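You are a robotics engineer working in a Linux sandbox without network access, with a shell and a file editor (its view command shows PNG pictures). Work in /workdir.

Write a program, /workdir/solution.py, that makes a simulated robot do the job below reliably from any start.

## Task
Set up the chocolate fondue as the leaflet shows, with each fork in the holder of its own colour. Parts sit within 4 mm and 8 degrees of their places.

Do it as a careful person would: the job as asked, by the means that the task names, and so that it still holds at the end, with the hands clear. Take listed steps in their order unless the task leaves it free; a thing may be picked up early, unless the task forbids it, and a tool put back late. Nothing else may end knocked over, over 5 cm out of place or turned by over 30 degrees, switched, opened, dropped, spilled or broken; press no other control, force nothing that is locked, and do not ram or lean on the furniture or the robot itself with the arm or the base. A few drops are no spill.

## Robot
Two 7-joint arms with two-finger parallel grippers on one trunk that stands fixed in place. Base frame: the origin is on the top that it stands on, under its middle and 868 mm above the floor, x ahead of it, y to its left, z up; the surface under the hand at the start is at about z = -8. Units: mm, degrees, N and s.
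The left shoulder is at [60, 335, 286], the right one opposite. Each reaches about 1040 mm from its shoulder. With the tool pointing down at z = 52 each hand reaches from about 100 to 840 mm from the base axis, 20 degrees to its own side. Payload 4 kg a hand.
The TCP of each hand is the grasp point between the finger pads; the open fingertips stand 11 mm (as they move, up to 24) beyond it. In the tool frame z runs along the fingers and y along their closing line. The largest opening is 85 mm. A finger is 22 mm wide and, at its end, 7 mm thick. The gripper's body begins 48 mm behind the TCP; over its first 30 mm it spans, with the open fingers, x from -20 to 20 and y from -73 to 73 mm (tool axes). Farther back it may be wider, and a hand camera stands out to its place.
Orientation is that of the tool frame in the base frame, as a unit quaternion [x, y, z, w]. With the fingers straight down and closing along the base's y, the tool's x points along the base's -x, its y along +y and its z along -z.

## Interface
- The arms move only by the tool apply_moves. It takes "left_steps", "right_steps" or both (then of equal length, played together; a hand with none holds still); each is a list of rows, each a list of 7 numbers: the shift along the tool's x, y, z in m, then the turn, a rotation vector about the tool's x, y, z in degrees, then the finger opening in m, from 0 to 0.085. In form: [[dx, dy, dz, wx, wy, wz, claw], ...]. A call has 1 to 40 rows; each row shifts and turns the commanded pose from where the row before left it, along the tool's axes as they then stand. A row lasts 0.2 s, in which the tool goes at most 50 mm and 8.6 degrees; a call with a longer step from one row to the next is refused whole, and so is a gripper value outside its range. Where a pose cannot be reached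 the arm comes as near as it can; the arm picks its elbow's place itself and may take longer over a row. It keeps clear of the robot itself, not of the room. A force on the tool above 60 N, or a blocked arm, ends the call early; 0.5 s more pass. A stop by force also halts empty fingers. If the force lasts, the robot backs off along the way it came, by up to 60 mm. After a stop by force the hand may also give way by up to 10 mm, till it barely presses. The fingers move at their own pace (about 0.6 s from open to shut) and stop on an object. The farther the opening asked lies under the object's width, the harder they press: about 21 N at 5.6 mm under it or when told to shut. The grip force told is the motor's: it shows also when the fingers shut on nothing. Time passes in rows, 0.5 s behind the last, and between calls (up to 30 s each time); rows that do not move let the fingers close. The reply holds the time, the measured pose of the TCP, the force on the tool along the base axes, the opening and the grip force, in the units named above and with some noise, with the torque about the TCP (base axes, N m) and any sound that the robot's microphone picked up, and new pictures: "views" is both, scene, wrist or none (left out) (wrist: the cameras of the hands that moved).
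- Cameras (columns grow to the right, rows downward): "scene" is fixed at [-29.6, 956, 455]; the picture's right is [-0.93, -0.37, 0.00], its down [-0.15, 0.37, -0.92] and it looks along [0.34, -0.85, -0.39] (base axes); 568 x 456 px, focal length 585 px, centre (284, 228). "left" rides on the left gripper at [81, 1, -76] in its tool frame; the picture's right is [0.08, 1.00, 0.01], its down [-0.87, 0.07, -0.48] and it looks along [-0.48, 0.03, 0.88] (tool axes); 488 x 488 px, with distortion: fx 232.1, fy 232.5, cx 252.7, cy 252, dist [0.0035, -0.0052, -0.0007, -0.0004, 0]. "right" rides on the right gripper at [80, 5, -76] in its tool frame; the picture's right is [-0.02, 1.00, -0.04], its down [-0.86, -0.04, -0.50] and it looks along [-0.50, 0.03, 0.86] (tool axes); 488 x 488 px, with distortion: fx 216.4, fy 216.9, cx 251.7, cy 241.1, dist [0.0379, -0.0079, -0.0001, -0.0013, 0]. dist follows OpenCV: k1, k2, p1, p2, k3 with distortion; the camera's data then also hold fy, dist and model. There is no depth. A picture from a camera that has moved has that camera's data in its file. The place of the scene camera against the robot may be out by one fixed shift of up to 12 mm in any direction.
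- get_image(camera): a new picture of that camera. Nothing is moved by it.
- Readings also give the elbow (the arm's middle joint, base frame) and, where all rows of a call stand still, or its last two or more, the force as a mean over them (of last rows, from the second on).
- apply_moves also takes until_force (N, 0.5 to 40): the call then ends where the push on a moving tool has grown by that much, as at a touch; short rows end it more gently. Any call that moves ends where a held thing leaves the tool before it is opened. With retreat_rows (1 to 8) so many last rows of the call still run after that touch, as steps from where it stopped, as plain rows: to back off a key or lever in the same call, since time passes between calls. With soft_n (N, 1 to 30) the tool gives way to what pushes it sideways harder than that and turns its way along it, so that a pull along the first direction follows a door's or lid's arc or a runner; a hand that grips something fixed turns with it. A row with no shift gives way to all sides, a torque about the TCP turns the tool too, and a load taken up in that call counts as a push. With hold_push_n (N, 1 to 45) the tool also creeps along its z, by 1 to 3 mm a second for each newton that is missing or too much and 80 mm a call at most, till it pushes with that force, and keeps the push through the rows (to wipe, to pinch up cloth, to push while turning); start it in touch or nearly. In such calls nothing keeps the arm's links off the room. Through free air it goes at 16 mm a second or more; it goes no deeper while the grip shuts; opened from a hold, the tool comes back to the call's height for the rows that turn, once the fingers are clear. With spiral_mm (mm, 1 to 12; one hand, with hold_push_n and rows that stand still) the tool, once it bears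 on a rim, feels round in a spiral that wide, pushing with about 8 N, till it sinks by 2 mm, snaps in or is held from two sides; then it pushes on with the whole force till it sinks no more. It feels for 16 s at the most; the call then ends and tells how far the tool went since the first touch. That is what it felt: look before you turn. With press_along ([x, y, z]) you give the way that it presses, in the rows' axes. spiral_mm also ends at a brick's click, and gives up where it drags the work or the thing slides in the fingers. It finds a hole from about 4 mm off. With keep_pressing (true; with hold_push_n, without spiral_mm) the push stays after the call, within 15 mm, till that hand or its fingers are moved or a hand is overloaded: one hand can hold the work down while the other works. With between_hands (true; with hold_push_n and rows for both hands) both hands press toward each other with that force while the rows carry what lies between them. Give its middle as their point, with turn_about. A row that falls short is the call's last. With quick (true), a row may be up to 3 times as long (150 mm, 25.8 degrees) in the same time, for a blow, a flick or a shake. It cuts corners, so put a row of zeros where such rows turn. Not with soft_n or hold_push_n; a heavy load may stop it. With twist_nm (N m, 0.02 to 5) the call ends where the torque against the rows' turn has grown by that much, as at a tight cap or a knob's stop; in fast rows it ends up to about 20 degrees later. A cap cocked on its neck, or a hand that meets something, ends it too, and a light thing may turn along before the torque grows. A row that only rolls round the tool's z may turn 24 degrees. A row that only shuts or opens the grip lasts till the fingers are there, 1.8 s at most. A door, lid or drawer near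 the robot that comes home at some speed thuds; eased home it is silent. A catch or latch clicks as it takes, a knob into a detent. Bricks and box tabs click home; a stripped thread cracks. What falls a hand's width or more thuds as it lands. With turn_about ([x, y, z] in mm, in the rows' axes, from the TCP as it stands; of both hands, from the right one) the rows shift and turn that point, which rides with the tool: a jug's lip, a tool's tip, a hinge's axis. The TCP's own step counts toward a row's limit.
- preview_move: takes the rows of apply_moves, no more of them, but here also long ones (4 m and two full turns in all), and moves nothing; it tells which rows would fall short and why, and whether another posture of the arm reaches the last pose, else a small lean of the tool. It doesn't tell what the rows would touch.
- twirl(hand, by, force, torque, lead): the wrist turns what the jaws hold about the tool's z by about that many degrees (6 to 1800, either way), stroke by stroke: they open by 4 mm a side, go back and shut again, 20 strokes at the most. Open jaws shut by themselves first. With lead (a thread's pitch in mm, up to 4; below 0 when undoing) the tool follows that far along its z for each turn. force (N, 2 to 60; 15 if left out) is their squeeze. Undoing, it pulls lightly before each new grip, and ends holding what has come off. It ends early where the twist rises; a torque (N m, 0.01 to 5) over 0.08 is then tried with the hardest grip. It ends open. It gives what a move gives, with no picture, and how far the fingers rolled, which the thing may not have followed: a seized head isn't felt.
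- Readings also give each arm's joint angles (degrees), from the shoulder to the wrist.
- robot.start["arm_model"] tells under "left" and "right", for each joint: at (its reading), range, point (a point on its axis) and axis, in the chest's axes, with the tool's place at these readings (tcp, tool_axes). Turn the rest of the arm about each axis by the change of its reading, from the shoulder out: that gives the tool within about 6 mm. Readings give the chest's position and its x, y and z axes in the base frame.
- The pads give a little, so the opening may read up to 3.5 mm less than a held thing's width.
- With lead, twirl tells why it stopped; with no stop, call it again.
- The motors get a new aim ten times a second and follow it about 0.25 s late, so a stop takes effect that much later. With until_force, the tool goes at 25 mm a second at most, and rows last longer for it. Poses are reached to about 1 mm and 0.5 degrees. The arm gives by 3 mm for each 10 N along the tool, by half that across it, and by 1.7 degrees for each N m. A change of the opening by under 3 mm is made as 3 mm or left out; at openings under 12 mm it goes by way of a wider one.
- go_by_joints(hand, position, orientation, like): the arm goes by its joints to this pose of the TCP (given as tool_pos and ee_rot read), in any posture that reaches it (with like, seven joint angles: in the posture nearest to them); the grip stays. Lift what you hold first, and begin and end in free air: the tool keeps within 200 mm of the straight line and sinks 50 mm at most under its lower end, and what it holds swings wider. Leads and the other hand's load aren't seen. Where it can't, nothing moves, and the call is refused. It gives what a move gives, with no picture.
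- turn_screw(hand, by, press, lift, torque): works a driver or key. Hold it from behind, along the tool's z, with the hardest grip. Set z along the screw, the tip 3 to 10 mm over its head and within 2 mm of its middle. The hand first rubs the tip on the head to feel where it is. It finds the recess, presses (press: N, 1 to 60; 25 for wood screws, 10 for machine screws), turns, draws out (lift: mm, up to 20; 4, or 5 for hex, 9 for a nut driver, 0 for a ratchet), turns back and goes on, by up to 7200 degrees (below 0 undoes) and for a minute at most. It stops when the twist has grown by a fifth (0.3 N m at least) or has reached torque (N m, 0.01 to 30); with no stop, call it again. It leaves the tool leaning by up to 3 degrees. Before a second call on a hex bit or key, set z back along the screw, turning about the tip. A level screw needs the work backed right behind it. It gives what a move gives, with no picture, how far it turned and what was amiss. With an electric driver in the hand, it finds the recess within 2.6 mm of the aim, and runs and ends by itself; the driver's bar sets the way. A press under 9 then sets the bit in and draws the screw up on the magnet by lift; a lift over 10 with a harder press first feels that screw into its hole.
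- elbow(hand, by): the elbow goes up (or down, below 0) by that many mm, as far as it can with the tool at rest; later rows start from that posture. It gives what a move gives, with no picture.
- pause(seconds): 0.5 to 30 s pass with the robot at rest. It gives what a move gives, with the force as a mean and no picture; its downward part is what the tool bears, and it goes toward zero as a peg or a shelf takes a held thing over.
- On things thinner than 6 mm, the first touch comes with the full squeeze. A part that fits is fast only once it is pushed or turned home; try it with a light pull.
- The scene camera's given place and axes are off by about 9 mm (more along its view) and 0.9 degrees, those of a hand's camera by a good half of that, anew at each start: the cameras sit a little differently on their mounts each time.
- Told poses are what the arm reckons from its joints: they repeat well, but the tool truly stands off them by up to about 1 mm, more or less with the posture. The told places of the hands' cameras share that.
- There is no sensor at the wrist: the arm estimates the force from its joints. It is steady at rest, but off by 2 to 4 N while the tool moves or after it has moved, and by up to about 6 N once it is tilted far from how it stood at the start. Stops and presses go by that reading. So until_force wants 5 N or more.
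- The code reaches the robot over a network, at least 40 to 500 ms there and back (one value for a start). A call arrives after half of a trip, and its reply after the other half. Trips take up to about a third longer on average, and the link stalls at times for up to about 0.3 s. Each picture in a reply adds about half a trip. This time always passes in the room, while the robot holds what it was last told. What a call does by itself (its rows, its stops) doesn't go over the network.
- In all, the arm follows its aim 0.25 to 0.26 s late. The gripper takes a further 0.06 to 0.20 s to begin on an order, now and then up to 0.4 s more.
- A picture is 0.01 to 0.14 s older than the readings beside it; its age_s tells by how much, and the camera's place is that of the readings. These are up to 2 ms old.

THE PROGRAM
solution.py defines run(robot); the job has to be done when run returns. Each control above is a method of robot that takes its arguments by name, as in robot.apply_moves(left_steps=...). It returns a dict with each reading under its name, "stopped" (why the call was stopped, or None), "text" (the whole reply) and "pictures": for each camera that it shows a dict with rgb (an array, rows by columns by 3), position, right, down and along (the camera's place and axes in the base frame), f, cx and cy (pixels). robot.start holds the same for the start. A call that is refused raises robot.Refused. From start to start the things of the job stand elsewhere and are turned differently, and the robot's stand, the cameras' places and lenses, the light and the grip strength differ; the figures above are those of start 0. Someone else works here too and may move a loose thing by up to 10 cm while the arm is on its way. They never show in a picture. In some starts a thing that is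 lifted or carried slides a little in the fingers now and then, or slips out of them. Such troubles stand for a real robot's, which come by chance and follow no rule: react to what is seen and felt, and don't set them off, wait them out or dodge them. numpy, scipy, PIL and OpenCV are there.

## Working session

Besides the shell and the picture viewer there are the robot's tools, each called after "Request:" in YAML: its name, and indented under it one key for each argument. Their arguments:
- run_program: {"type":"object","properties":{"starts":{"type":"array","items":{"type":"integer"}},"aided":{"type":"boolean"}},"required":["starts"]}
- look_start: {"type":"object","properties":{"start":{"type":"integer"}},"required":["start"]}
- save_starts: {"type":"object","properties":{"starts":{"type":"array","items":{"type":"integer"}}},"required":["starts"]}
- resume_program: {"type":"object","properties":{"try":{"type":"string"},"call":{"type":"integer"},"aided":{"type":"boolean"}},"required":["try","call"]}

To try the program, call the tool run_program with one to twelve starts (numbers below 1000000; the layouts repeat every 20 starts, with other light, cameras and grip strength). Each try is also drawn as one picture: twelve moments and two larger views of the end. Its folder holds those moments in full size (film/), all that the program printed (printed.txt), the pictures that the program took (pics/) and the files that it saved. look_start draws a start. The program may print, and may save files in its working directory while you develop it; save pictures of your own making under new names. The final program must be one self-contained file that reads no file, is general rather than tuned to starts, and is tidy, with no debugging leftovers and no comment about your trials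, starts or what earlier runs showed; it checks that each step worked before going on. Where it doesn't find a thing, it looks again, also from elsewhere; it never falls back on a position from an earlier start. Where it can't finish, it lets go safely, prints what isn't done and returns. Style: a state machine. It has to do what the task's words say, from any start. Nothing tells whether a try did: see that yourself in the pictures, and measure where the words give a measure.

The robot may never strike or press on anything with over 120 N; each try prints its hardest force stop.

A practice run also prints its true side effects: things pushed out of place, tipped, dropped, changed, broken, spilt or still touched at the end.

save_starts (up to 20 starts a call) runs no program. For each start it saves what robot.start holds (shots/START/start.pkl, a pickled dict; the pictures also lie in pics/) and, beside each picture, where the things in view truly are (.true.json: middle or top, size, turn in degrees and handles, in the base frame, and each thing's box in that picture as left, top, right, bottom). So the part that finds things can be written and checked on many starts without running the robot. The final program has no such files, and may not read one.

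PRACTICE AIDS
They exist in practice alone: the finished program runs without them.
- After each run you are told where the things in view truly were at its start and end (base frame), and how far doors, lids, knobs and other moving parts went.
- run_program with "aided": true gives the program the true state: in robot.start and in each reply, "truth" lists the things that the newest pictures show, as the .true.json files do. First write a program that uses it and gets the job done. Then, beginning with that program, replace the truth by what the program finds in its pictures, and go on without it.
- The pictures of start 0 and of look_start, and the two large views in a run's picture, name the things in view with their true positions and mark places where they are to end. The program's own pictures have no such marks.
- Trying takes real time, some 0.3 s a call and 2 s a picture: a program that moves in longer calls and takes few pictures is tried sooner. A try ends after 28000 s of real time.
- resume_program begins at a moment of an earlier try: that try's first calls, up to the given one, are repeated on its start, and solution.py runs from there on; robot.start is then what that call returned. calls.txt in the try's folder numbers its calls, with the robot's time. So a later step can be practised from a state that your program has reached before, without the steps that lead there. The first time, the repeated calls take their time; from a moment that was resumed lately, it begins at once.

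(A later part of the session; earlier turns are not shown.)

```bash
cd /workdir && cat src/10_head.py src/20_geom.py src/30_view.py src/35_kit.py
```

```text
"""Sets up the chocolate fondue as its leaflet shows.

Order: burner cup, fuel tub, flame ring, three legs, pot ring, pot, four forks.
All positions come from the hand cameras, which are first calibrated on the
speckles of the granite base.  A state machine then takes each part through
find, grasp, carry, seat, release and verify.  Units: mm, degrees, N.
"""
from dataclasses import dataclass, field, replace

import cv2
import numpy as np
from scipy.optimize import least_squares
from scipy.spatial.transform import Rotation
# ---------------------------------------------------------------- geometry

UP = np.array([0.0, 0.0, 1.0])
DOWN = np.diag([-1.0, 1.0, -1.0])


def turn(vector):
    """Rotation matrix of a rotation vector in degrees."""
    return cv2.Rodrigues(np.radians(np.asarray(vector, float)))[0]


def spin(yaw):
    return turn([0, 0, yaw])


def rotvec(R):
    return Rotation.from_matrix(R).as_rotvec(degrees=True)


def frame(yaw, tilt=0.0, roll=0.0):
    """Tool axes: fingers down, turned by yaw; a negative tilt raises the camera."""
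    return spin(yaw) @ turn([0, -tilt, 0]) @ turn([roll, 0, 0]) @ DOWN


def angles(R, near=0.0):
    """Inverse of frame(), with the yaw unwrapped toward `near`."""
    M = R @ DOWN
    yaw = np.degrees(np.arctan2(M[1, 0], M[0, 0]))
    return np.array([near + wrap(yaw - near), np.degrees(np.arcsin(M[2, 0])),
                     np.degrees(np.arctan2(M[2, 1], M[2, 2]))])


def wrap(angle, period=360.0):
    return (angle + period / 2) % period - period / 2


def norm(v):
    return np.linalg.norm(v, axis=-1)


def unit(v):
    return v / np.maximum(norm(v), 1e-9)[..., None]


def polar(radius, angle, z=0.0):
    a = np.radians(angle)
    return np.stack(np.broadcast_arrays(radius * np.cos(a), radius * np.sin(a), z), -1)


def around(count):
    return np.arange(count) * 360.0 / count


@dataclass
class Pose:
    p: np.ndarray
    R: np.ndarray = field(default_factory=lambda: np.eye(3))

    def __call__(self, points):
        return np.asarray(points, float) @ self.R.T + self.p

    def __matmul__(self, other):
        return Pose(self(other.p), self.R @ other.R)

    def inverse(self):
        return Pose(-self.R.T @ self.p, self.R.T)

    def moved(self, shift):
        return Pose(self.p + shift, self.R)

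    def nudged(self, x):
        """Shifted by x[:3] and turned about its origin by x[3:], in outer axes."""
        return Pose(self.p + x[:3], turn(x[3:]) @ self.R)

    @property
    def axis(self):
        return self.R[:, 2]

    @property
    def lean(self):
        return np.degrees(np.arccos(np.clip(self.R[2, 2], -1, 1)))

    @property
    def yaw(self):
        return np.degrees(np.arctan2(self.R[1, 0] - self.R[0, 1], self.R[0, 0] + self.R[1, 1]))


def grid(pose, half_x, half_y, step):
    """Points on the xy plane of a pose, laid out as a picture."""
    x, y = np.meshgrid(np.arange(-half_x, half_x + 1e-6, step), np.arange(-half_y, half_y + 1e-6, step))
    return pose(np.stack([x, y, 0 * x], -1))


# ---------------------------------------------------------------- the hand

CAMERA_IN_TOOL = np.array([80.0, 0.0, -76.0])
PAD_HALF_WIDTH = 11.0


def tip_reach(gap):
    """How far the fingertips stand beyond the TCP at this opening."""
    return 11 + 57 * (np.sqrt(1 - ((gap / 2 - 6) / 57) ** 2) - 0.768)


def prism(half_width, corners, step=6.0):
    """Points on a plate with these corners in the yz plane, reaching `half_width` to either side in x."""
    corners = np.array(corners, float)
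    rim = np.concatenate([np.linspace(a, b, int(norm(b - a) / step) + 1, endpoint=False)
                          for a, b in zip(corners, np.roll(corners, -1, 0))])
    return np.array([[x, y, z] for x in np.linspace(-half_width, half_width, int(2 * half_width / step) + 2)
                     for y, z in rim])


def box(low, high, step=9.0):
    """Points on the surface of a box."""
    axes = [np.linspace(a, b, int((b - a) / step) + 2) for a, b in zip(low, high)]
    points = np.stack(np.meshgrid(*axes), -1).reshape(-1, 3)
    return points[((points == low) | (points == high)).any(1)]


def finger_bodies(gap):
    """The two pads, then the links behind them, each as points in tool axes."""
    g, t = gap / 2, tip_reach(gap)
    crank = np.radians(33) - np.arcsin((g - 6) / 57)
    y, z = 31 + 32 * np.cos(crank), -83 + 32 * np.sin(crank)
    one_side = [prism(PAD_HALF_WIDTH, [(g, t), (g + 7.5, t), (g + 14, t - 32), (g, t - 38)]),
                prism(13.5, [(g + 2, t - 38), (g + 14, t - 32), (g + 31, t - 46), (g + 31, t - 57), (g + 2, t - 52)]),
                prism(13.5, [(g + 31, t - 48), (y + 7, z + 2), (y, z - 7), (g + 20, t - 55)]),
                prism(19.5, [(g + 2, t - 42), (g + 12, t - 42), (20, -78), (8, -72)])]
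    return [body * (1, side, 1) for body in one_side for side in (1, -1)]


PALM = [box((-20, -38, -78), (20, 38, -52)),
        np.concatenate([polar(r, around(28), z) for z in range(-140, -77, 10) for r in (38, 29)])]
BEHIND_PALM = [box((-60, -20, -120), (-38, 20, -85)), box((66, -16, -125), (100, 20, -70)),
               box((-46, -46, -330), (46, 46, -138), 20), box((46, -46, -170), (82, 46, -138), 15)]
# ---------------------------------------------------------------- pictures

class View:
    """A picture of a hand camera, with its lens and its place."""

    def __init__(self, picture, tool, gap):
        self.rgb = np.asarray(picture["rgb"], np.float32)
        self.tool, self.gap = tool, gap
        axes = np.array([picture["right"], picture["down"], picture["along"]]).T
        self.told = Pose(np.array(picture["position"], float), Rotation.from_matrix(axes).as_matrix())
        self.focal = np.array([picture["f"], picture.get("fy", picture["f"])])
        self.centre = np.array([picture["cx"], picture["cy"]]) - 0.5
        self.dist = np.array(picture.get("dist", np.zeros(5)), float)
        self.size = np.array(self.rgb.shape[1::-1])
        self.adjust(np.zeros(6), np.ones(3))

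    def mount(self, correction):
        self.pose = self.told @ Pose(correction[:3], turn(correction[3:]))

    def adjust(self, correction, white):
        """Applies the camera's calibration: its true mounting and its white balance."""
        self.mount(correction)
        self.colour = self.rgb * np.float32(white)
        self.grey = self.colour.mean(2)
        self.clear = 1 - self.cover([self.tool(body) for body in finger_bodies(self.gap) + PALM], 4)

    def cover(self, bodies, margin):
        """Mask of the pixels behind some convex bodies, each given by its points."""
        mask = np.zeros(self.rgb.shape[:2], np.uint8)
        for points in bodies:
            local = (points - self.pose.p) @ self.pose.R
            points = points[local[:, 2] > 0.35 * norm(local[:, :2])]
            if len(points) > 2:
                cv2.fillConvexPoly(mask, cv2.convexHull(np.round(self.project(points)).astype(np.int32)), 1)
        return cv2.dilate(mask, np.ones((2 * margin + 1,) * 2, np.uint8)).astype(np.float32)

    def distort(self, x, y):
        k1, k2, p1, p2, k3 = self.dist
        r2 = np.minimum(x * x + y * y, 3.0)
        gain = 1 + r2 * (k1 + r2 * (k2 + r2 * k3))
        return np.stack([x * gain + 2 * p1 * x * y + p2 * (r2 + 2 * x * x),
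                         y * gain + p1 * (r2 + 2 * y * y) + 2 * p2 * x * y], -1)

    def project(self, points):
        local = (points - self.pose.p) @ self.pose.R
        depth = np.maximum(local[..., 2], 0.1 * norm(local) + 1e-6)
        return self.distort(local[..., 0] / depth, local[..., 1] / depth) * self.focal + self.centre

    def rays(self, pixels):
        """Lines of sight through pixels, in camera axes."""
        seen = (pixels - self.centre) / self.focal
        ideal = seen.copy()
        for _ in range(6):
            ideal += seen - self.distort(ideal[..., 0], ideal[..., 1])
        return np.concatenate([ideal, np.ones(ideal.shape[:-1] + (1,))], -1)

    def on_level(self, rays, z):
        d = rays @ self.pose.R.T
        return self.pose.p + d * ((z - self.pose.p[2]) / d[..., 2])[..., None]

    def sample(self, image, points):
        return lookup(image, self.project(points))


def lookup(image, pixels):
    """Values of an image at an array of pixel positions; zero outside it."""
    flat = np.float32(pixels).reshape(-1, 2)
    padded = np.zeros((len(flat) // 1024 + 1, 1024, 2), np.float32)
    padded.reshape(-1, 2)[:len(flat)] = flat
    values = cv2.remap(image, padded, None, cv2.INTER_LINEAR)
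    return values.reshape((-1,) + image.shape[2:])[:len(flat)].reshape(pixels.shape[:-1] + image.shape[2:])


def blur(image, sigma):
    return cv2.GaussianBlur(image, (0, 0), sigma)


def ramp(value, low, high):
    return np.clip((value - low) / (high - low), 0, 1)
# ---------------------------------------------------------------- the kit, at its nominal size

@dataclass
class Tube:
    """An upright rod or ring within a part."""
    z0: float
    z1: float
    radius: float
    hole: float = 0.0
    x: float = 0.0
    y: float = 0.0
    top_radius: float = None
    marked: tuple = ()      # radii of the circles on its top that show against the part itself
    drawn: bool = True      # False if it only stands in for a shape's bulk

    def __post_init__(self):
        if self.top_radius is None:
            self.top_radius = self.radius

    def scaled(self, k):
        return Tube(*(k * v for v in (self.z0, self.z1, self.radius, self.hole, self.x, self.y, self.top_radius)),
                    tuple(k * r for r in self.marked), self.drawn)


@dataclass
class Grip:
    """How a part is held: across its middle, or by its wall at `offset` from the middle."""
    width: float
    tips: tuple             # heights for the lowest fingertip corner, the best one first
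    offset: float = 0.0
    max_tilt: float = 40.0

    def scaled(self, k):
        return Grip(k * self.width, tuple(k * z for z in self.tips), k * self.offset, self.max_tilt)


@dataclass
class Kind:
    """What a part looks like.  Its origin is the middle of its underside."""
    name: str
    tubes: list
    probes: list = ()       # (paint, height, inner radius, outer radius, weight): what to look for
    may_lean: float = 3.0   # how far from upright it is commonly found
    period: float = 0.0     # the turn after which it looks the same; 0 if it is round
    key: tuple = None       # (paint, points, share): at least that share of the points shows the paint; -1: none does
    grip: Grip = None
    least: tuple = (0, 0)   # the least score of the probes and the least share of edges that count as seeing it

    def scaled(self, k):
        return replace(self, tubes=[t.scaled(k) for t in self.tubes],
                       grip=self.grip and self.grip.scaled(k),
                       key=self.key and (self.key[0], self.key[1] * k, self.key[2]),
                       probes=[(paint, z * k, r0 * k, r1 * k, w) for paint, z, r0, r1, w in self.probes])

    @property
    def height(self):
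        return max(t.z1 for t in self.tubes)

    @property
    def radius(self):
        return max(np.hypot(t.x, t.y) + max(t.radius, t.top_radius) for t in self.tubes)


COLOURS = ("red", "green", "blue", "yellow")
SLAB_HALF = np.array([130.0, 82.0])
SLAB_THICKNESS = 18.2
OWN_ERROR = np.array([0.35, 0.35, 0.35, 0.06, 0.06, 0.06])
HOLDER_SPOTS = np.array([[x * 110.2, y * 39.4, 0] for x in (-1, 1) for y in (-1, 1)])
HOLDER_HEIGHT = 38.8
SOCKET_SPOTS = polar(61.05, np.array([90, 210, 330]))
SOCKET_HEIGHT = 14.65

BASE = Kind("granite base",
            [Tube(0, HOLDER_HEIGHT, 11.27, 4.3, x, y, marked=(4.3,)) for x, y, _ in HOLDER_SPOTS]
            + [Tube(0, SOCKET_HEIGHT, 10.3, 5, x, y) for x, y, _ in SOCKET_SPOTS] + [Tube(0, 4.95, 30.4, 26.6)])
CUP = Kind("burner cup", [Tube(0, 25, 25.4, 22.2, marked=(25.4, 22.2)), Tube(0, 2.5, 22.5)],
           [("rim", 25, 21, 26.5, 1), ("grey", 25, 0, 24, 0.4), ("grey", 25, 29, 34, -0.3), ("iron", 25, 22, 25, -0.5)],
           grip=Grip(50.8, (8, 13.5)), least=(0.78, 0.56))
TUB = Kind("fuel tub", [Tube(0, 33.7, 20.5, marked=(18.25,))], [("blue", 33.7, 0, 17, 1), ("blue", 33.7, 23, 28, -1)],
           may_lean=25, key=("blue", polar(15, around(16), 33.7), 0.85), grip=Grip(41, (23.5,)), least=(0.42, 0.35))
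FLAME = Kind("flame ring", [Tube(0, 17.8, 27.9, 10.5, marked=(10.5,))],
             [("copper", 17.8, 12, 27, 0.9), ("copper", 17.8, 0, 8, -0.3), ("copper", 17.8, 32, 38, -0.7),
              ("rim", 17.8, 9, 12, 0.4)],
             period=45, key=("copper", polar(19.5, around(8), 17.8), -1), grip=Grip(55.8, (4,)), least=(0.6, 0.55))
LEG = Kind("leg", [Tube(0, 11, 4.2), Tube(11, 13.5, 4.6, top_radius=7.4), Tube(13.5, 86.5, 7.4), Tube(86.5, 94, 3.8),
                   Tube(94, 98.6, 3.8, top_radius=1.5)],
           [("iron", z, *band) for z in (20, 40, 60, 80) for band in ((0, 5, 0.25), (11, 15, -0.25))],
           grip=Grip(14.8, (54, 64)), least=(0.36, 0.65))
RING = Kind("pot ring", [Tube(0, 7.6, 55, 45.5)] + [Tube(0, 7.6, 11.2, 5, x, y) for x, y, _ in SOCKET_SPOTS],
            [("iron", 6, 46, 54, 1), ("iron", 6, 28, 39, -0.7), ("iron", 6, 60, 68, -0.4)],
            period=120, key=("iron", np.concatenate([spot + polar(8, around(8), 6) for spot in SOCKET_SPOTS]), 0.4),
            grip=Grip(11.2, (-6,), 49.6), least=(0.4, 0.6))
POT = Kind("pot", [Tube(0, 8, 43), Tube(8, 17.3, 46.5, top_radius=52.8), Tube(17.3, 66.6, 52.8, marked=(49.5, 52.8)),
                   *[Tube(48, 66, 9, x=x, drawn=False) for x in range(60, 104, 7)]],
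           [("rim", 67, 49, 54, 1), ("red", 67, 0, 44, -0.4), ("red", 45, 50, 60, 0.6)], may_lean=12,
           period=360, key=("red", np.array([[x, y, 56] for x in range(66, 108, 6) for y in (-7, 0, 7)]), 0.4),
           grip=Grip(6.6, (42,), 49.6), least=(0.45, 0.45))
FORKS = {colour: Kind(f"{colour} fork",
                      [Tube(0, 42, 2.6), Tube(42, 90, 1.4), Tube(90, 104, 4.6, top_radius=6.3),
                       Tube(104, 140, 6.3), Tube(140, 153, 6.3, top_radius=5.2)],
                      [(colour, z, 0, 4, 1 / 3) for z in (138, 143, 148)] + [(colour, 143, 10, 14, -1)], may_lean=6,
                      key=(colour, np.outer((138, 143, 148), UP), 0.5), grip=Grip(12.6, (112, 122)), least=(0.55, 0.35))
         for colour in COLOURS}

GLASSES = [Kind("glass", [Tube(0, z + 7, 30, top_radius=40)], [("rim", z, r - 2.5, r + 1.5, 1)])
           for z in (66, 72, 78) for r in (32, 35)]
BLOCK_HEIGHT = 11.7
BOARD_FITTINGS = Kind("stands and blocks of the board, from under the base's middle",
                      [Tube(0, 12, 12, x=-171.5, y=y) for y in (4.5, 59.5, 113.5)]
                      + [Tube(0, 39, 12, x=x, y=-31) for x in (203, 262, 321, 380)]
                      + [Tube(0, BLOCK_HEIGHT, 7, x=x - 295, y=y + 65) for r in (40, 50, 60) for x, y, _ in polar(r, around(4))])
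BOARD_MIDDLE, BOARD_HALF, BOARD_THICKNESS = np.array([0, 19.5]), np.array([435, 133]), 12.0


@dataclass(eq=False)
class Item:
    """A thing in the room."""
    kind: Kind
    pose: Pose

    @property
    def top(self):
        return self.surface(5)[:, 2].max()

    def surface(self, step=1.4):
        points = []
        for t in self.kind.tubes:
            widest = max(t.radius, t.top_radius)
            a = around(int(6.3 * widest / step) + 4)
            for share in np.linspace(0, 1, int((t.z1 - t.z0) / step) + 2):
                outer, z = t.radius + share * (t.top_radius - t.radius), t.z0 + share * (t.z1 - t.z0)
                radii = np.append(np.arange(t.hole, outer, step), outer) if share in (0, 1) else [outer]
                points += [polar(r, a, z) + (t.x, t.y, 0) for r in radii]
        return self.pose(np.concatenate(points))
```

```bash
cd /workdir && cat src/40_fit.py src/45_calib.py
```

```text
# ---------------------------------------------------------------- finding and fitting parts

def paint(view, name):
    """For each pixel, how well it matches a paint, from 0 to 1."""
    hue, saturation, _ = cv2.split(cv2.cvtColor(view.colour / 255, cv2.COLOR_RGB2HSV))
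    shade = view.grey / np.median(view.grey[view.clear > 0])
    if name == "iron":
        return np.float32(ramp(shade, 0.65, 0.45) * ramp(saturation, 0.5, 0.3))
    if name == "grey":
        return np.float32(ramp(saturation, 0.26, 0.14))
    middle, width, least = {"red": (0, 15, 0.3), "copper": (22, 10, 0.45), "yellow": (53, 10, 0.42),
                            "green": (122, 40, 0.25), "blue": (214, 28, 0.25)}[name]
    return np.float32(ramp(np.abs(wrap(hue - middle)), width + 2, width - 2)
                      * ramp(saturation, least - 0.06, least + 0.06) * ramp(shade, 0.15, 0.25))


def contrast_image(view):
    r, g, b = cv2.split(view.colour)
    return cv2.merge([view.grey, r - g, b - g])


def edge_field(view, points):
    """Edge strength times (cos, sin) of twice the edge's direction, on a level grid of points."""
    image = blur(view.sample(contrast_image(view), points), 0.7)
    gy, gx = np.gradient(image / (blur(image[..., 0], 4)[..., None] + 20), axis=(0, 1))
    tensor = np.stack([(gx * gx - gy * gy).sum(2), (2 * gx * gy).sum(2)], -1)
    return tensor / ((gx * gx + gy * gy).sum(2)[..., None] + 0.03 ** 2)


def candidates(kind, views, centre, half, count):
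    """The likeliest spots for a part that stands upright within a box round `centre`: [(score, point)]."""
    step = 1.5
    reach = step * np.ceil(max(p[3] for p in kind.probes) / step)
    floor = grid(Pose(np.asarray(centre, float)), half[0] + reach, half[1] + reach, step)
    offsets = grid(Pose(np.zeros(3)), reach, reach, step)
    distance, direction = norm(offsets), 2 * np.arctan2(offsets[..., 1], offsets[..., 0])
    paints = {name: [paint(v, name) for v in views] for name in {p[0] for p in kind.probes} - {"rim"}}
    score = 0
    for name, z, inner, outer, weight in kind.probes:
        points = floor + z * UP
        seen = [v.sample(v.clear, points) > 0.99 for v in views]
        total = np.maximum(np.sum(seen, 0), 3)
        band = (distance >= inner) & (distance <= outer)
        kernel = np.float32(weight * band / band.sum())
        if name == "rim":
            mean = sum(edge_field(v, points) * s[..., None] for v, s in zip(views, seen)) / total[..., None]
            layers = [(mean[..., 0], kernel * np.cos(direction)), (mean[..., 1], kernel * np.sin(direction))]
        else:
            layers = [(sum(v.sample(p, points) * s for v, p, s in zip(views, paints[name], seen)) / total, kernel)]
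        score = score + sum(cv2.filter2D(np.float32(layer), -1, np.float32(k)) for layer, k in layers)
    inner = slice(int(reach / step), -int(reach / step))
    score, floor, found = score[inner, inner], floor[inner, inner], []
    for _ in range(count):
        at = np.unravel_index(score.argmax(), score.shape)
        found.append((float(score[at]), floor[at]))
        score[norm(floor - floor[at]) < max(16, 0.6 * kind.radius)] = -1
    return found


def blocked(tubes, points, eye, both_ways):
    """Whether the line of sight to each point runs through the tubes (if both_ways, also behind it)."""
    ray = eye - points
    rise = np.where(np.abs(ray[:, 2]) < 1e-6, 1e-6, ray[:, 2])
    flat = ray[:, :2]
    hit = np.zeros(len(points), bool)
    for t in tubes:
        ends = np.sort([(t.z0 + 0.2 - points[:, 2]) / rise, (t.z1 - 0.2 - points[:, 2]) / rise], 0)
        first, last = np.maximum(ends[0], np.where(both_ways, -9, 0)), np.minimum(ends[1], 1)
        start = points[:, :2] - (t.x, t.y)
        nearest = np.clip(-(start * flat).sum(1) / ((flat * flat).sum(1) + 1e-9), first, last)
        near, a, b = (norm(start + s[:, None] * flat) for s in (nearest, first, last))
        hit |= (first < last) & (near < min(t.radius, t.top_radius) - 0.2) & (np.maximum(a, b) > t.hole + 0.2 * (t.hole > 0))
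    return hit


def outline(tubes, eye):
    """Points and directions of the edges of a part that show from `eye`, in the part's axes."""
    points, directions, marked = [], [], []
    for t in (t for t in tubes if t.drawn):
        middle = np.array([t.x, t.y, 0])
        circles = {(t.z0, t.radius), (t.z1, t.top_radius), (t.z0, t.hole), (t.z1, t.hole)} | {(t.z1, r) for r in t.marked}
        for z, r in sorted(c for c in circles if c[1] > 2):
            a = around(int(np.clip(1.8 * r, 12, 64)))
            points.append(middle + polar(r, a, z))
            directions.append(polar(1, a + 90))
            marked.append(np.full(len(a), z == t.z1 and r in t.marked))
        bearing = np.degrees(np.arctan2(eye[1] - t.y, eye[0] - t.x))
        away = np.hypot(eye[0] - t.x, eye[1] - t.y)
        share = (np.arange(int((t.z1 - t.z0) / 3)) + 0.5) * 3 / (t.z1 - t.z0)
        for side in (-1, 1) if away > 1.3 * t.radius else ():
            a = bearing + side * np.degrees(np.arccos(t.radius / away))
            low, high = polar(t.radius, a, t.z0), polar(t.top_radius, a, t.z1)
            points.append(middle + low + share[:, None] * (high - low))
            directions.append(np.tile(unit(high - low), (len(share), 1)))
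            marked.append(np.zeros(len(share), bool))
    points, directions, marked = map(np.concatenate, (points, directions, marked))
    shown = ~blocked(tubes, points, eye, ~marked)
    return points[shown], directions[shown]


def find_edges(view, points, directions, reach):
    """Looks across each model edge for the picture's edge, up to `reach` mm away.

    Returns the normals of the planes through the camera and the edges, and which edges were found.
    """
    pixels = view.project(points)
    along = unit(view.project(points + 0.1 * directions) - pixels)
    across = along[:, ::-1] * (1, -1)
    span = np.maximum(reach * view.focal[0] / norm(points - view.pose.p), 1.2)[:, None]
    offsets = span * np.linspace(-1, 1, 17)
    line = pixels[:, None] + offsets[..., None] * across[:, None]
    image = contrast_image(view)
    ahead, behind = (sum(lookup(image, line + (side * across + k * along)[:, None]) for k in (-1, 0, 1)) / 3
                     for side in (0.8, -0.8))
    strength = norm(ahead - behind) / ((ahead + behind)[..., 0].mean(1, keepdims=True) / 2 + 20)
    crest = (strength[:, 1:-1] >= strength[:, :-2]) & (strength[:, 1:-1] >= strength[:, 2:])
    best = 1 + (crest * strength[:, 1:-1] * np.hanning(23)[4:-4]).argmax(1)
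    row = np.arange(len(points))
    found = crest[row, best - 1] & (strength[row, best] > 0.05)
    shift = offsets[row, best] + span[:, 0] / 8 * peak(*(strength[row, best + k] for k in (-1, 0, 1)))
    rays = view.rays(pixels + np.where(found, shift, 0)[:, None] * across) @ view.pose.R.T
    return unit(np.cross(rays, directions)), found


def visible_outline(kind, pose, view, others):
    points, directions = outline(kind.tubes, pose.inverse()(view.pose.p))
    points, directions = pose(points), directions @ pose.R.T
    shown = view.sample(view.clear, points) > 0.99
    shown &= norm(np.cross(unit(points - view.pose.p), directions)) > 0.2
    for other in others:
        into = other.pose.inverse()
        shown &= ~blocked(other.kind.tubes, into(points), into(view.pose.p), False)
    return points[shown], directions[shown]


@dataclass
class Fit:
    pose: Pose
    support: float = 0.0    # share of the model's edges that the pictures show
    count: int = 0          # number of the model's edge points that were in view
    growth: float = 1.0


def fit(kind, pose, views, spread, reaches=(3, 2, 1.2), others=(), growth=0.0, pivot=None):
    """Moves a part's model onto the edges in the views.

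    `spread` is how far the pose may be off: (x, y, z, about x, about y, about z), in the axes of
    `pivot`, or else in the part's own.
    """
    pivot, result, drift = pivot or pose, Fit(pose), np.zeros(7)
    on_pivot = pivot.inverse() @ pose
    prior = np.diag(1 / np.maximum([*spread[:3], *np.radians(spread[3:]), growth], 1e-5))
    for reach in reaches:
        rows, errors, scales, count = [], [], [], 0
        for view in views:
            points, directions = visible_outline(kind.scaled(result.growth), result.pose, view, others)
            count += len(points)
            if len(points):
                normals, found = find_edges(view, points, directions, reach)
                points, normals = points[found], normals[found]
                arm = points - pivot(drift[:3])
                rows.append(np.column_stack([normals @ pivot.R, np.cross(arm, normals) @ pivot.R, (arm * normals).sum(1)]))
                errors.append(((points - view.pose.p) * normals).sum(1))
                scales.append(0.2 + 0.3 * norm(points - view.pose.p) / view.focal[0])
        if not count:
            return Fit(pose)
        rows, errors, scales = map(np.concatenate, (rows, errors, scales))
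        x = np.zeros(7)
        for loose in np.geomspace(max(reach / 0.5, 1), 1, 6):
            weight = 0.5 / scales / np.sqrt(1 + ((errors + rows @ x) / (scales * loose)) ** 2)
            x = np.linalg.lstsq(np.vstack([rows * weight[:, None], prior]),
                                -np.concatenate([errors * weight, prior @ drift]), rcond=None)[0]
        drift += x
        support = (np.abs(errors + rows @ x) < 1.6 * scales).sum() / count
        result = Fit(pivot @ Pose(drift[:3].copy(), turn(np.degrees(drift[3:6]))) @ on_pivot, support, count, 1 + drift[6])
    return result


def paint_at(views, name, points, unseen=0.5):
    """How well the views show a paint at each of the points."""
    seen = [v.sample(v.clear, points) > 0.99 for v in views]
    return (sum(v.sample(paint(v, name), points) * s for v, s in zip(views, seen)) + 0.01 * unseen) / (sum(seen) + 0.01)


def turned_to_key(kind, pose, views):
    """The pose, turned about its axis till the part's eyes, dots or handle lie where they are seen."""
    name, points, share = kind.key
    yaws = np.arange(0, kind.period, 1.0)
    score = np.sign(share) * paint_at(views, name, np.array([pose(points @ spin(y).T) for y in yaws])).mean(1)
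    top = np.clip(score - 0.5 * (score.max() + np.median(score)), 0, None)
    top *= np.abs(wrap(yaws - yaws[score.argmax()], kind.period)) < 20
    phase = np.angle((top * np.exp(2j * np.pi * yaws / kind.period)).sum())
    return pose @ Pose(np.zeros(3), spin(phase * kind.period / (2 * np.pi)))


def settle(kind, point, views, others=()):
    """The best fit of a part near a candidate spot: upright if that fits well, else leaning."""
    pose = Pose(point)
    if kind.period:
        pose = turned_to_key(kind, pose, views)
    best = fit(kind, pose, views, (3, 3, 1, 1, 1, 2), (3, 2, 1.2), others)
    top = Pose(kind.height * UP)
    leans = [np.zeros(3)] + [polar(0.7 * kind.may_lean, a) for a in around(6) if kind.may_lean > 3]
    for lean in leans:
        if best.support > 0.75 and lean.any():
            break
        start = (pose @ top).nudged(np.r_[0, 0, 0, lean]) @ top.inverse()
        tried = fit(kind, start, views, (8, 8, 5, 12, 12, 2), (6, 4, 2.5, 1.5, 1.2), others)
        if tried.support > best.support + 0.03:
            best = tried
    return replace(best, pose=turned_to_key(kind, best.pose, views)) if kind.period not in (0, 120) else best


def convincing(kind, found, views):
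    """Whether a fit shows that the part is really there."""
    if kind.key and paint_at(views, kind.key[0], found.pose(kind.key[1]), unseen=1).mean() < kind.key[2]:
        return False
    return found.support >= kind.least[1]
# ---------------------------------------------------------------- the granite as a calibration target

def find_granite(view, level):
    """Rough pose of the speckled slab in one picture, or None."""
    step = 1.5
    points = grid(Pose(np.array([*view.pose.p[:2], level])), 330, 330, step)
    seen = view.sample(view.clear, points) > 0.99
    shade = np.log(view.sample(view.grey, points) + 12)
    detail = blur(shade, 0.8) - blur(shade, 2.5)
    speckle = np.minimum(*[blur(np.abs(np.gradient(detail, axis=a)), 3) for a in (0, 1)])
    speckle = speckle * cv2.erode(np.uint8(seen), np.ones((15, 15), np.uint8))
    speckle = ramp(speckle / np.quantile(speckle, 0.96), 0.25, 0.6)[::2, ::2].astype(np.float32)
    best, found = 0.6, None
    for yaw in np.arange(-180, 0, 3.0):
        local = np.abs(grid(Pose(np.zeros(3), spin(-yaw)), 180, 180, 2 * step)[..., :2])
        inside = (local < SLAB_HALF).all(-1)
        border = (local < SLAB_HALF + 18).all(-1) & ~inside
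        score = cv2.filter2D(speckle, -1, np.float32(inside / inside.sum() - border / border.sum()))
        at = np.unravel_index(score.argmax(), score.shape)
        if score[at] > best:
            best, found = score[at], Pose(points[::2, ::2][at], spin(yaw))
    return found


def match_patches(reference, image, spots, half, search):
    """Where the patches of `reference` round the spots lie in `image`; NaN where unsure."""
    found = np.full((len(spots), 2), np.nan)
    for k, (x, y) in enumerate(spots):
        patch = reference[y - half:y + half + 1, x - half:x + half + 1]
        if patch.min() <= 0 or patch.std() < 0.15 * patch.mean():
            continue
        x0, y0 = max(x - half - search, 0), max(y - half - search, 0)
        score = cv2.matchTemplate(image[y0:y + half + search + 1, x0:x + half + search + 1], patch,
                                  cv2.TM_CCOEFF_NORMED)
        _, best, _, (i, j) = cv2.minMaxLoc(score)
        if best > 0.7 and 0 < i < score.shape[1] - 1 and 0 < j < score.shape[0] - 1:
            found[k] = x0 + half + i + peak(*score[j, i - 1:i + 2]), y0 + half + j + peak(*score[j - 1:j + 2, i])
    return found


def peak(before, top, after):
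    """Offset of a parabola's top from the middle one of three samples."""
    return 0.5 * (before - after) / np.minimum(before - 2 * top + after, -1e-6)


class SlabPicture:
    """The slab's top as seen from straight above, on a fixed grid."""
    STEP, HALF = 0.7, 12

    def __init__(self, pose):
        self.pose = pose
        self.points = grid(pose, *(SLAB_HALF + 22), self.STEP)
        rim = int(36 / self.STEP)
        rows, columns = self.points.shape[:2]
        self.spots = np.array([(x, y) for x in range(rim, columns - rim, 20) for y in range(rim, rows - rim, 20)])

    def of(self, view):
        return view.sample(view.grey, self.points) * (view.sample(view.clear, self.points) > 0.99)

    def place(self, spots):
        return self.points[0, 0] + self.STEP * spots @ self.pose.R[:, :2].T

    def track(self, reference, view, search):
        """Pixels of the view that show the reference's spots."""
        return view.project(self.place(match_patches(reference, self.of(view), self.spots, self.HALF, search)))


def calibrate(views, slab):
    """Finds the camera's true mounting and the slab's height, so that all views agree on the speckles.

    Returns (mounting, each view's own small correction, height), or None if too little was matched.
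    """
    mounting, own, level = np.zeros(6), np.zeros((len(views), 6)), slab.p[2]
    for search in (30, 6, 3):
        sheet = SlabPicture(Pose(np.array([*slab.p[:2], level]), slab.R))
        reference = sheet.of(views[0])
        pixels = [views[0].project(sheet.place(sheet.spots))] + [sheet.track(reference, v, search) for v in views[1:]]
        rays = np.array([v.rays(p) for v, p in zip(views, pixels)])
        rays = rays[:, np.isfinite(rays[..., 0]).sum(0) >= 3]
        seen = np.isfinite(rays[..., 0])
        if (seen.sum(1) >= 15).sum() < 4:
            return None
        rays = np.nan_to_num(rays, nan=1.0)
        slack = OWN_ERROR * (1e-3 if search > 6 else 1)

        def misfit(x):
            for view, extra in zip(views, x[7:].reshape(-1, 6)):
                view.mount(x[:6] + extra * slack)
            hits = np.array([v.on_level(r, x[6]) for v, r in zip(views, rays)])
            weight = (800 * seen / np.array([norm(h - v.pose.p) for v, h in zip(views, hits)]))[..., None]
            mean = (hits * weight ** 2).sum(0) / (weight ** 2).sum(0)
            apart = ((hits - mean) * weight)[seen][:, :2].ravel()
            return np.concatenate([soften(apart), x[:3] / 8, x[3:6] / 0.6, x[7:]])

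        x = least_squares(misfit, np.concatenate([mounting, [level], (own / slack).ravel()]), max_nfev=15).x
        mounting, level, own = x[:6], x[6], x[7:].reshape(-1, 6) * slack
        if np.median(np.abs(misfit(x))) > 2:
            return None
    return mounting, own, level


def soften(residual):
    """Makes large residuals count less than their square."""
    return residual / (1 + (residual / 2) ** 2) ** 0.25


def white_balance(views, slab):
    """Gains that make the granite grey."""
    points = grid(slab, 85, 65, 2.0)
    mean = sum((v.sample(v.rgb, points) * v.sample(v.clear, points)[..., None]).sum((0, 1)) for v in views)
    return mean.mean() / mean
```

```bash
cd /workdir && cat src/50_arm.py src/60_plan.py src/70_scene.py
```

```text
# ---------------------------------------------------------------- the arms

TOUCH = 7.0


class Trouble(Exception):
    """A step did not work."""


def pose_of(stance):
    """The pose of a stance: x, y, z, yaw, tilt and roll, where the yaw counts whole turns of the wrist too."""
    return Pose(stance[:3], frame(*stance[3:]))


def sweep(stances, speed=30.0, rate=7.0):
    """Poses along straight lines through the stances, at most `speed` mm and `rate` degrees apart."""
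    poses = []
    for a, b in zip(stances, stances[1:]):
        count = int(np.ceil(max(norm(b[:3] - a[:3]) / speed, np.abs(b[3:] - a[3:]).sum() / rate)))
        poses += [pose_of(a + (b - a) * (k + 1) / count) for k in range(count)]
    return poses


class Arm:
    UPPER_ARM, FOREARM, WRIST = 421.0, 314.5, 310.0
    CORNERS = np.array([[0, 75, -50], [0, -75, -50], [100, 0, -95], [82, 0, -155], [-60, 0, -100],
                        [46, 0, -310], [-46, 0, -310], [0, 46, -310], [0, -46, -310]])

    def __init__(self, link, name):
        self.link, self.name = link, name
        self.side = 1 if name == "left" else -1
        self.shoulder = np.array([60.0, 335.0 * self.side, 286.0])
        self.opening = 85.0
        self.mounting, self.white = np.zeros(6), np.ones(3)

    def reading(self, key):
        return np.array(self.link.reply[f"{self.name}_{key}"], float)

    @property
    def tool(self):
        return Pose(self.reading("tool_pos"), Rotation.from_quat(self.reading("ee_rot")).as_matrix())

    @property
    def gap(self):
        return float(self.reading("finger_gap"))

    @property
    def stance(self):
        return self.stance_at(self.tool, self.reading("joint angles")[6])

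    def stance_at(self, tool, wrist_roll=0.0):
        return np.r_[tool.p, angles(tool.R, self.bearing(tool) - 180 - self.side * wrist_roll)]

    def bearing(self, tool):
        wrist = tool.p - self.WRIST * tool.axis - self.shoulder
        return np.degrees(np.arctan2(wrist[1], wrist[0]))

    def ease(self, tool):
        """How far the arm is from its joint limits and from the other arm's column, roughly in degrees."""
        wrist = tool.p - self.WRIST * tool.axis - self.shoulder
        out, span = np.hypot(*wrist[:2]), norm(wrist)
        bend = (span ** 2 - self.UPPER_ARM ** 2 - self.FOREARM ** 2) / (2 * self.UPPER_ARM * self.FOREARM)
        if abs(bend) >= 1 or out < 110:
            return -90.0
        bend = np.arccos(bend)
        slope = np.arctan2(wrist[2], out) - np.arctan2(self.UPPER_ARM * np.sin(bend),
                                                       self.UPPER_ARM * np.cos(bend) + self.FOREARM)
        bearing = self.bearing(tool)
        forearm = polar(np.cos(slope), bearing, np.sin(slope))
        hinge = unit(np.cross(forearm, tool.axis))
        pitch, twist, roll = np.degrees(np.arccos(np.clip(
            [forearm @ tool.axis, hinge @ polar(1, bearing + 90), -hinge @ tool.R[:, 1]], -1, 1)))
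        bend = np.degrees(bend)
        room = norm(tool(self.CORNERS)[:, :2] - self.shoulder[:2] * (1, -1)).min() - 90
        return min(2 * (145 - bend), bend - 20, 117 - pitch, pitch - 12, 80 - twist, 0.6 * (172 - roll), 0.7 * room)

    def rows(self, poses):
        steps = [a.inverse() @ b for a, b in zip([self.tool] + poses, poses)]
        return {f"{self.name}_steps": np.array([[*s.p / 1000, *rotvec(s.R), self.opening / 1000] for s in steps]).tolist()}

    def can_follow(self, stances):
        """Asks the robot whether the arm could go through the stances, without moving it."""
        poses = sweep([self.stance] + stances, 400, 60)
        return "fall short" not in self.link.ask("preview_move", **self.rows(poses))["text"]

    def follow(self, poses, still=1, views="none", **options):
        """Runs the tool through the poses.  Returns why the robot stopped early, or None."""
        poses = poses + [poses[-1] if poses else self.tool] * still
        while poses:
            batch, poses = poses[:40], poses[40:]
            reply = self.link.call("apply_moves", **self.rows(batch), views="none" if poses else views, **options)
            if reply["stopped"]:
                return reply["stopped"]
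            if not options and (norm(self.tool.p - batch[-1].p) > 8 or norm(rotvec(self.tool.R.T @ batch[-1].R)) > 3):
                raise Trouble(f"the {self.name} arm did not get where it was sent")
        return None

    def travel(self, stances, **options):
        """A move through free air."""
        stopped = self.follow(sweep([self.stance] + stances), **options)
        if stopped:
            raise Trouble(stopped)

    def move(self, goal, speed, **options):
        """A straight move to a pose nearby.  Returns why it stopped early, or None."""
        start = self.stance
        return self.follow(sweep([start, np.r_[goal.p, angles(goal.R, start[3])]], speed), **options)

    def feel_to(self, goal, speed):
        """Moves toward the goal till something is in the way.  Returns how far short of it the tool is."""
        for _ in range(4):
            before = self.tool.p
            if not self.move(goal, speed, until_force=TOUCH) or norm(self.tool.p - before) < 2:
                break
        return norm(self.tool.p - goal.p)

    def set_fingers(self, opening):
        self.opening = float(np.clip(opening, 0, 85))
        self.follow([], still=2)

    def unwind(self, tool):
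        """Goes to a pose in free air with the elbow upright."""
        bearing = self.bearing(tool)
        like = [-self.side * bearing, 15, 0, 85, 0, 80, self.side * (bearing - 180 - self.stance_at(tool)[3])]
        self.link.call("go_by_joints", hand=self.name, position=tool.p.tolist(), like=[float(a) for a in like],
                       orientation=Rotation.from_matrix(tool.R).as_quat().tolist())

    def look(self):
        self.follow([], views="wrist")
        if self.name not in self.link.reply["pictures"]:
            raise Trouble(f"the {self.name} camera gave no picture")
        view = View(self.link.reply["pictures"][self.name], self.tool, self.gap)
        view.adjust(self.mounting, self.white)
        return view


class Link:
    """The robot and its newest readings."""

    def __init__(self, robot):
        self.robot, self.reply = robot, robot.start

    def ask(self, control, **arguments):
        try:
            return getattr(self.robot, control)(**arguments)
        except self.robot.Refused as refusal:
            raise Trouble(f"the robot refused {control}: {refusal}") from None

    def call(self, control, **arguments):
        self.reply = self.ask(control, **arguments)
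        return self.reply
# ---------------------------------------------------------------- planning

RELEASE_PLAY = 12.0


def hand_points(gap):
    """Points on the hand in tool axes: (the pads, the rest of the fingers, the body)."""
    fingers = finger_bodies(gap)
    return np.concatenate(fingers[:2]), np.concatenate(fingers[2:]), np.concatenate(PALM + BEHIND_PALM)


class Terrain:
    """The height of everything on the table, as maps that are grown by several margins."""
    CORNER, CELL, SHAPE = np.array([-50.0, -750.0]), 1.5, (520, 1000)
    MARGINS = (1.5, 3, 6, 9, 15, 24)

    def __init__(self, ground, items):
        heights = ground.copy()
        for item in items:
            points = item.surface()
            np.maximum.at(heights, self.cells(points), points[:, 2])
        self.maps, done = [], 0
        for margin in self.MARGINS:
            size = 2 * round((margin - done) / self.CELL) + 1
            heights = cv2.dilate(heights, cv2.getStructuringElement(cv2.MORPH_ELLIPSE, (size, size)))
            self.maps.append(heights + margin)
            done = margin

    @classmethod
    def cells(cls, points):
        index = np.clip(np.round((points[:, :2] - cls.CORNER) / cls.CELL).astype(int), 0, np.array(cls.SHAPE) - 1)
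        return index[:, 0], index[:, 1]

    @classmethod
    def points(cls):
        index = np.stack(np.indices(cls.SHAPE), -1)
        return np.concatenate([cls.CORNER + cls.CELL * index, 0 * index[..., :1]], -1)

    def clearance(self, points):
        """The widest of the margins that the points keep from everything beside and below them."""
        cells, kept = self.cells(points), 0.0
        for margin, heights in zip(self.MARGINS, self.maps):
            if (points[:, 2] < heights[cells]).any():
                break
            kept = margin
        return kept

    def lift_needed(self, points):
        """How much higher the points must be to keep the widest margin."""
        return float((self.maps[-1][self.cells(points)] - points[:, 2]).max())


def grasp_pose(grip, yaw, tilt, tip):
    """The tool's pose in a part's axes, with the lowest fingertip corner at the height `tip`."""
    R = frame(yaw, tilt)
    aside = np.clip(0.25 * tilt, -7, 7)
    touch = grip.offset * R[:, 1] + (tip + (PAD_HALF_WIDTH - abs(aside)) * np.sin(np.radians(abs(tilt)))) * UP
    return Pose(touch - R @ [aside, 0, tip_reach(grip.width)], R)


def strain(arm, tool):
    """A cost that is zero where the arm reaches with ease, and endless where it does not reach."""
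    ease = min(arm.ease(tool), arm.ease(tool.moved(70 * UP)))
    return np.inf if ease < 2 else 0.02 * max(0, 22 - ease) ** 2


def crowding(terrain, tool, hand):
    """A cost for the hand's nearness to things, endless where it would touch them."""
    pads, fingers, body = (terrain.clearance(tool(points)) for points in hand)
    return 12 / pads + 30 / fingers + 60 / body if pads and fingers >= 3 and body >= 3 else np.inf


@dataclass
class Plan:
    """How one arm takes an item to its place."""
    cost: float
    arm: Arm
    item: Item
    held: Pose      # the tool, in the part's axes
    opening: float
    place: Pose     # where the part is to end


def best_place(arm, terrain, held, targets, opening):
    """Of the part's poses that will do, the best for a tool at `held` in the part's axes: (cost, pose)."""
    hand, best = hand_points(opening), (np.inf, None)
    for cost, k in sorted((strain(arm, target @ held), k) for k, target in enumerate(targets)):
        if cost >= best[0]:
            break
        cost += crowding(terrain, (targets[k] @ held).moved(6 * UP), hand)
        if cost < best[0]:
            best = cost, targets[k]
    return best


def plan_grasps(arm, item, terrain, targets, failed):
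    """Some cheap and different ways to pick the item up and to set it down at one of the targets."""
    grip, options = item.kind.grip, []
    for yaw in around(48):
        wall = grip.offset * frame(yaw)[:, 1]
        if any((t.x or t.y) and norm(wall[:2] - (t.x, t.y)) < t.radius + 22 for t in item.kind.tubes):
            continue
        for tilt in np.arange(-grip.max_tilt, grip.max_tilt + 1, 5):
            for rank, tip in enumerate(grip.tips):
                held = grasp_pose(grip, yaw, tilt, tip)
                pick = item.pose @ held
                roll = abs(angles(pick.R)[2])
                cost = strain(arm, pick) + 0.006 * tilt ** 2 + 0.01 * max(tilt, 0) ** 2 + 0.01 * roll ** 2 + 2 * rank
                cost += sum(8 for other in failed if norm(rotvec(other.R.T @ pick.R)) < 25)
                options += [(cost + extra, held, min(grip.width + spare, 85)) for spare, extra in ((24, 0), (13, 3))]
    hands = {opening: hand_points(opening) for opening in {o[2] for o in options}}
    picks = [(cost + crowding(terrain, item.pose @ held, hands[opening]), held, opening)
             for cost, held, opening in options if cost < np.inf]
    plans = []
    for cost, held, opening in sorted(picks, key=lambda o: o[0]):
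        if cost == np.inf or len(plans) == 12:
            break
        if all(norm(rotvec(plan.held.R.T @ held.R)) > 12 for plan in plans):
            more, target = best_place(arm, terrain, held, targets, grip.width + RELEASE_PLAY)
            if target:
                plans.append(Plan(cost + more, arm, item, held, opening, target))
    return plans


def route(arm, terrain, start, goal, body, floor):
    """Stances that take the tool up, across and down to the goal, with all of `body` above the floor."""
    def crossing(via):
        flat = [np.r_[s[:2], 0, s[3:]] for s in (start, via, goal)]
        level = max(max(terrain.lift_needed(points), floor - points[:, 2].min())
                    for points in (pose(body) for pose in [pose_of(flat[0])] + sweep(flat, 25)))
        stances = [np.r_[s[:2], max(s[2], level), s[3:]] for s in (start, via, goal)]
        ease = min((arm.ease(pose) for pose in sweep(stances, 25)), default=90)
        return 30 * max(0, 8 - ease), level + 0.3 * (via[0] - middle[0]), stances

    middle = (start + goal) / 2
    ways = [crossing(middle)]
    if ways[0][0] > 0:
        ways += [crossing(np.r_[middle[:3] + (ahead, 0, 0), start[3:] + share * (goal[3:] - start[3:])])
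                 for ahead in (0, 50, 110) for share in (0, 0.5, 1)]
    return min(ways, key=lambda way: way[0] + way[1])[2] + [goal]
# ---------------------------------------------------------------- what is known of the table

def camera_at(eye, yaw, tilt):
    R = frame(yaw, tilt)
    return Pose(np.asarray(eye, float) - R @ CAMERA_IN_TOOL, R)


def looking_at(point, distance, yaw, tilt):
    """A tool pose from which the camera sees the point just clear of the fingers."""
    return camera_at(point - distance * frame(yaw, tilt) @ polar(1, 105)[[0, 2, 1]], yaw, tilt)


class Base:
    """The granite base as one hand's camera has measured it."""

    def __init__(self, views, slab):
        found = {}
        for colour in COLOURS:
            holder = Kind("holder", BASE.tubes[:1], [(colour, 36, 5, 10, 0.6), (colour, 20, 0, 9, 0.4),
                                                     (colour, 36, 15, 20, -0.7)])
            score, found[colour] = candidates(holder, views, slab.p, (150, 150), 1)[0]
            if score < 0.4:
                raise Trouble(f"the {colour} holder is not in sight")
        seen = np.array([found[c] for c in COLOURS])
        middle = seen.mean(0)
        ahead = np.sign((found["blue"] + found["green"] - 2 * middle) @ slab.R[:, 0])
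        axes = slab.R @ np.diag([ahead, ahead, 1])
        local = (seen - middle) @ axes
        spots = np.sign(local) * np.abs(HOLDER_SPOTS[0])
        match = (local @ [1, 1j, 0]) @ (spots @ [1, -1j, 0]) / (spots ** 2).sum()
        rough = Pose(middle, axes @ spin(np.degrees(np.angle(match))))
        fits = [fit(BASE.scaled(abs(match)), rough @ Pose(np.zeros(3), spin(half_turn)), views,
                    (3, 3, 0.1, 0, 0, 2), (2, 1.2, 1), growth=0.03) for half_turn in (0, 180)]
        if fits[0].support < max(0.6, fits[1].support):
            raise Trouble("the base does not look as the leaflet shows")
        self.pose, self.size = Pose(fits[0].pose.p, spin(fits[0].pose.yaw)), abs(match) * fits[0].growth
        self.holders = dict(zip(COLOURS, spots))
        sheets = np.array([SlabPicture(self.pose).of(v) for v in views])
        sheets = np.ma.masked_equal(sheets, 0)
        self.speckles = np.float32(np.ma.median(sheets * 128 / sheets.mean((1, 2), keepdims=True), 0).filled(0))

    def seen_in(self, view, search=8):
        """The base's pose according to one view, from its speckles; None if too few of them show."""
        pose = self.pose
        for reach in (search, 3):
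            sheet = SlabPicture(pose)
            pixels = sheet.track(self.speckles, view, reach)
            good = np.isfinite(pixels[:, 0])
            if good.sum() < 10:
                return None
            rays, spots = view.rays(pixels[good]), pose.inverse()(sheet.place(sheet.spots[good]))

            def misfit(x):
                moved = pose.nudged(np.r_[x[:3], 0, 0, x[3]])
                apart = (view.on_level(rays, moved.p[2]) - moved(spots))[:, :2].ravel()
                return np.r_[soften(apart / 0.25), (moved.p[2] - self.pose.p[2]) / 0.3]

            result = least_squares(misfit, np.zeros(4))
            pose = pose.nudged(np.r_[result.x[:3], 0, 0, result.x[3]])
        return pose if np.median(np.abs(result.fun)) < 1.5 else None

    @property
    def board_level(self):
        return self.pose.p[2] - SLAB_THICKNESS * self.size

    def ground(self):
        """Heights of the table, the board and the slab, with room left for what stands round the board."""
        x, y, _ = np.moveaxis(self.pose.inverse()(Terrain.points()), -1, 0) / self.size
        beside, behind = np.abs(x - BOARD_MIDDLE[0]) - BOARD_HALF[0], y - BOARD_MIDDLE[1] - BOARD_HALF[1]
        on_board = (beside < 0) & (np.abs(y - BOARD_MIDDLE[1]) < BOARD_HALF[1])
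        heights = np.where(on_board, 0, -BOARD_THICKNESS)
        heights = np.where((np.abs(x) < 134) & (np.abs(y) < 84), SLAB_THICKNESS, heights)
        heights = np.where((x < 0) & (beside > 39) & (y > 0), 42, heights)
        heights = np.where((x < 0) & (beside > 110), 85, heights)
        heights = np.where((behind > 15) & (x < 290), np.minimum(1.9 * (behind - 15), 270), heights)
        return np.float32(self.board_level + heights * self.size)


def find_glass(views, base):
    """The drinking glass that stands beyond the board's left end."""
    beyond = base.pose(np.array([-520, 0, -SLAB_THICKNESS * base.size]))
    (_, point), kind = max(((candidates(kind, views, beyond, (160, 70), 1)[0], kind) for kind in GLASSES),
                           key=lambda found: found[0][0])
    return Item(kind, Pose(point))
```

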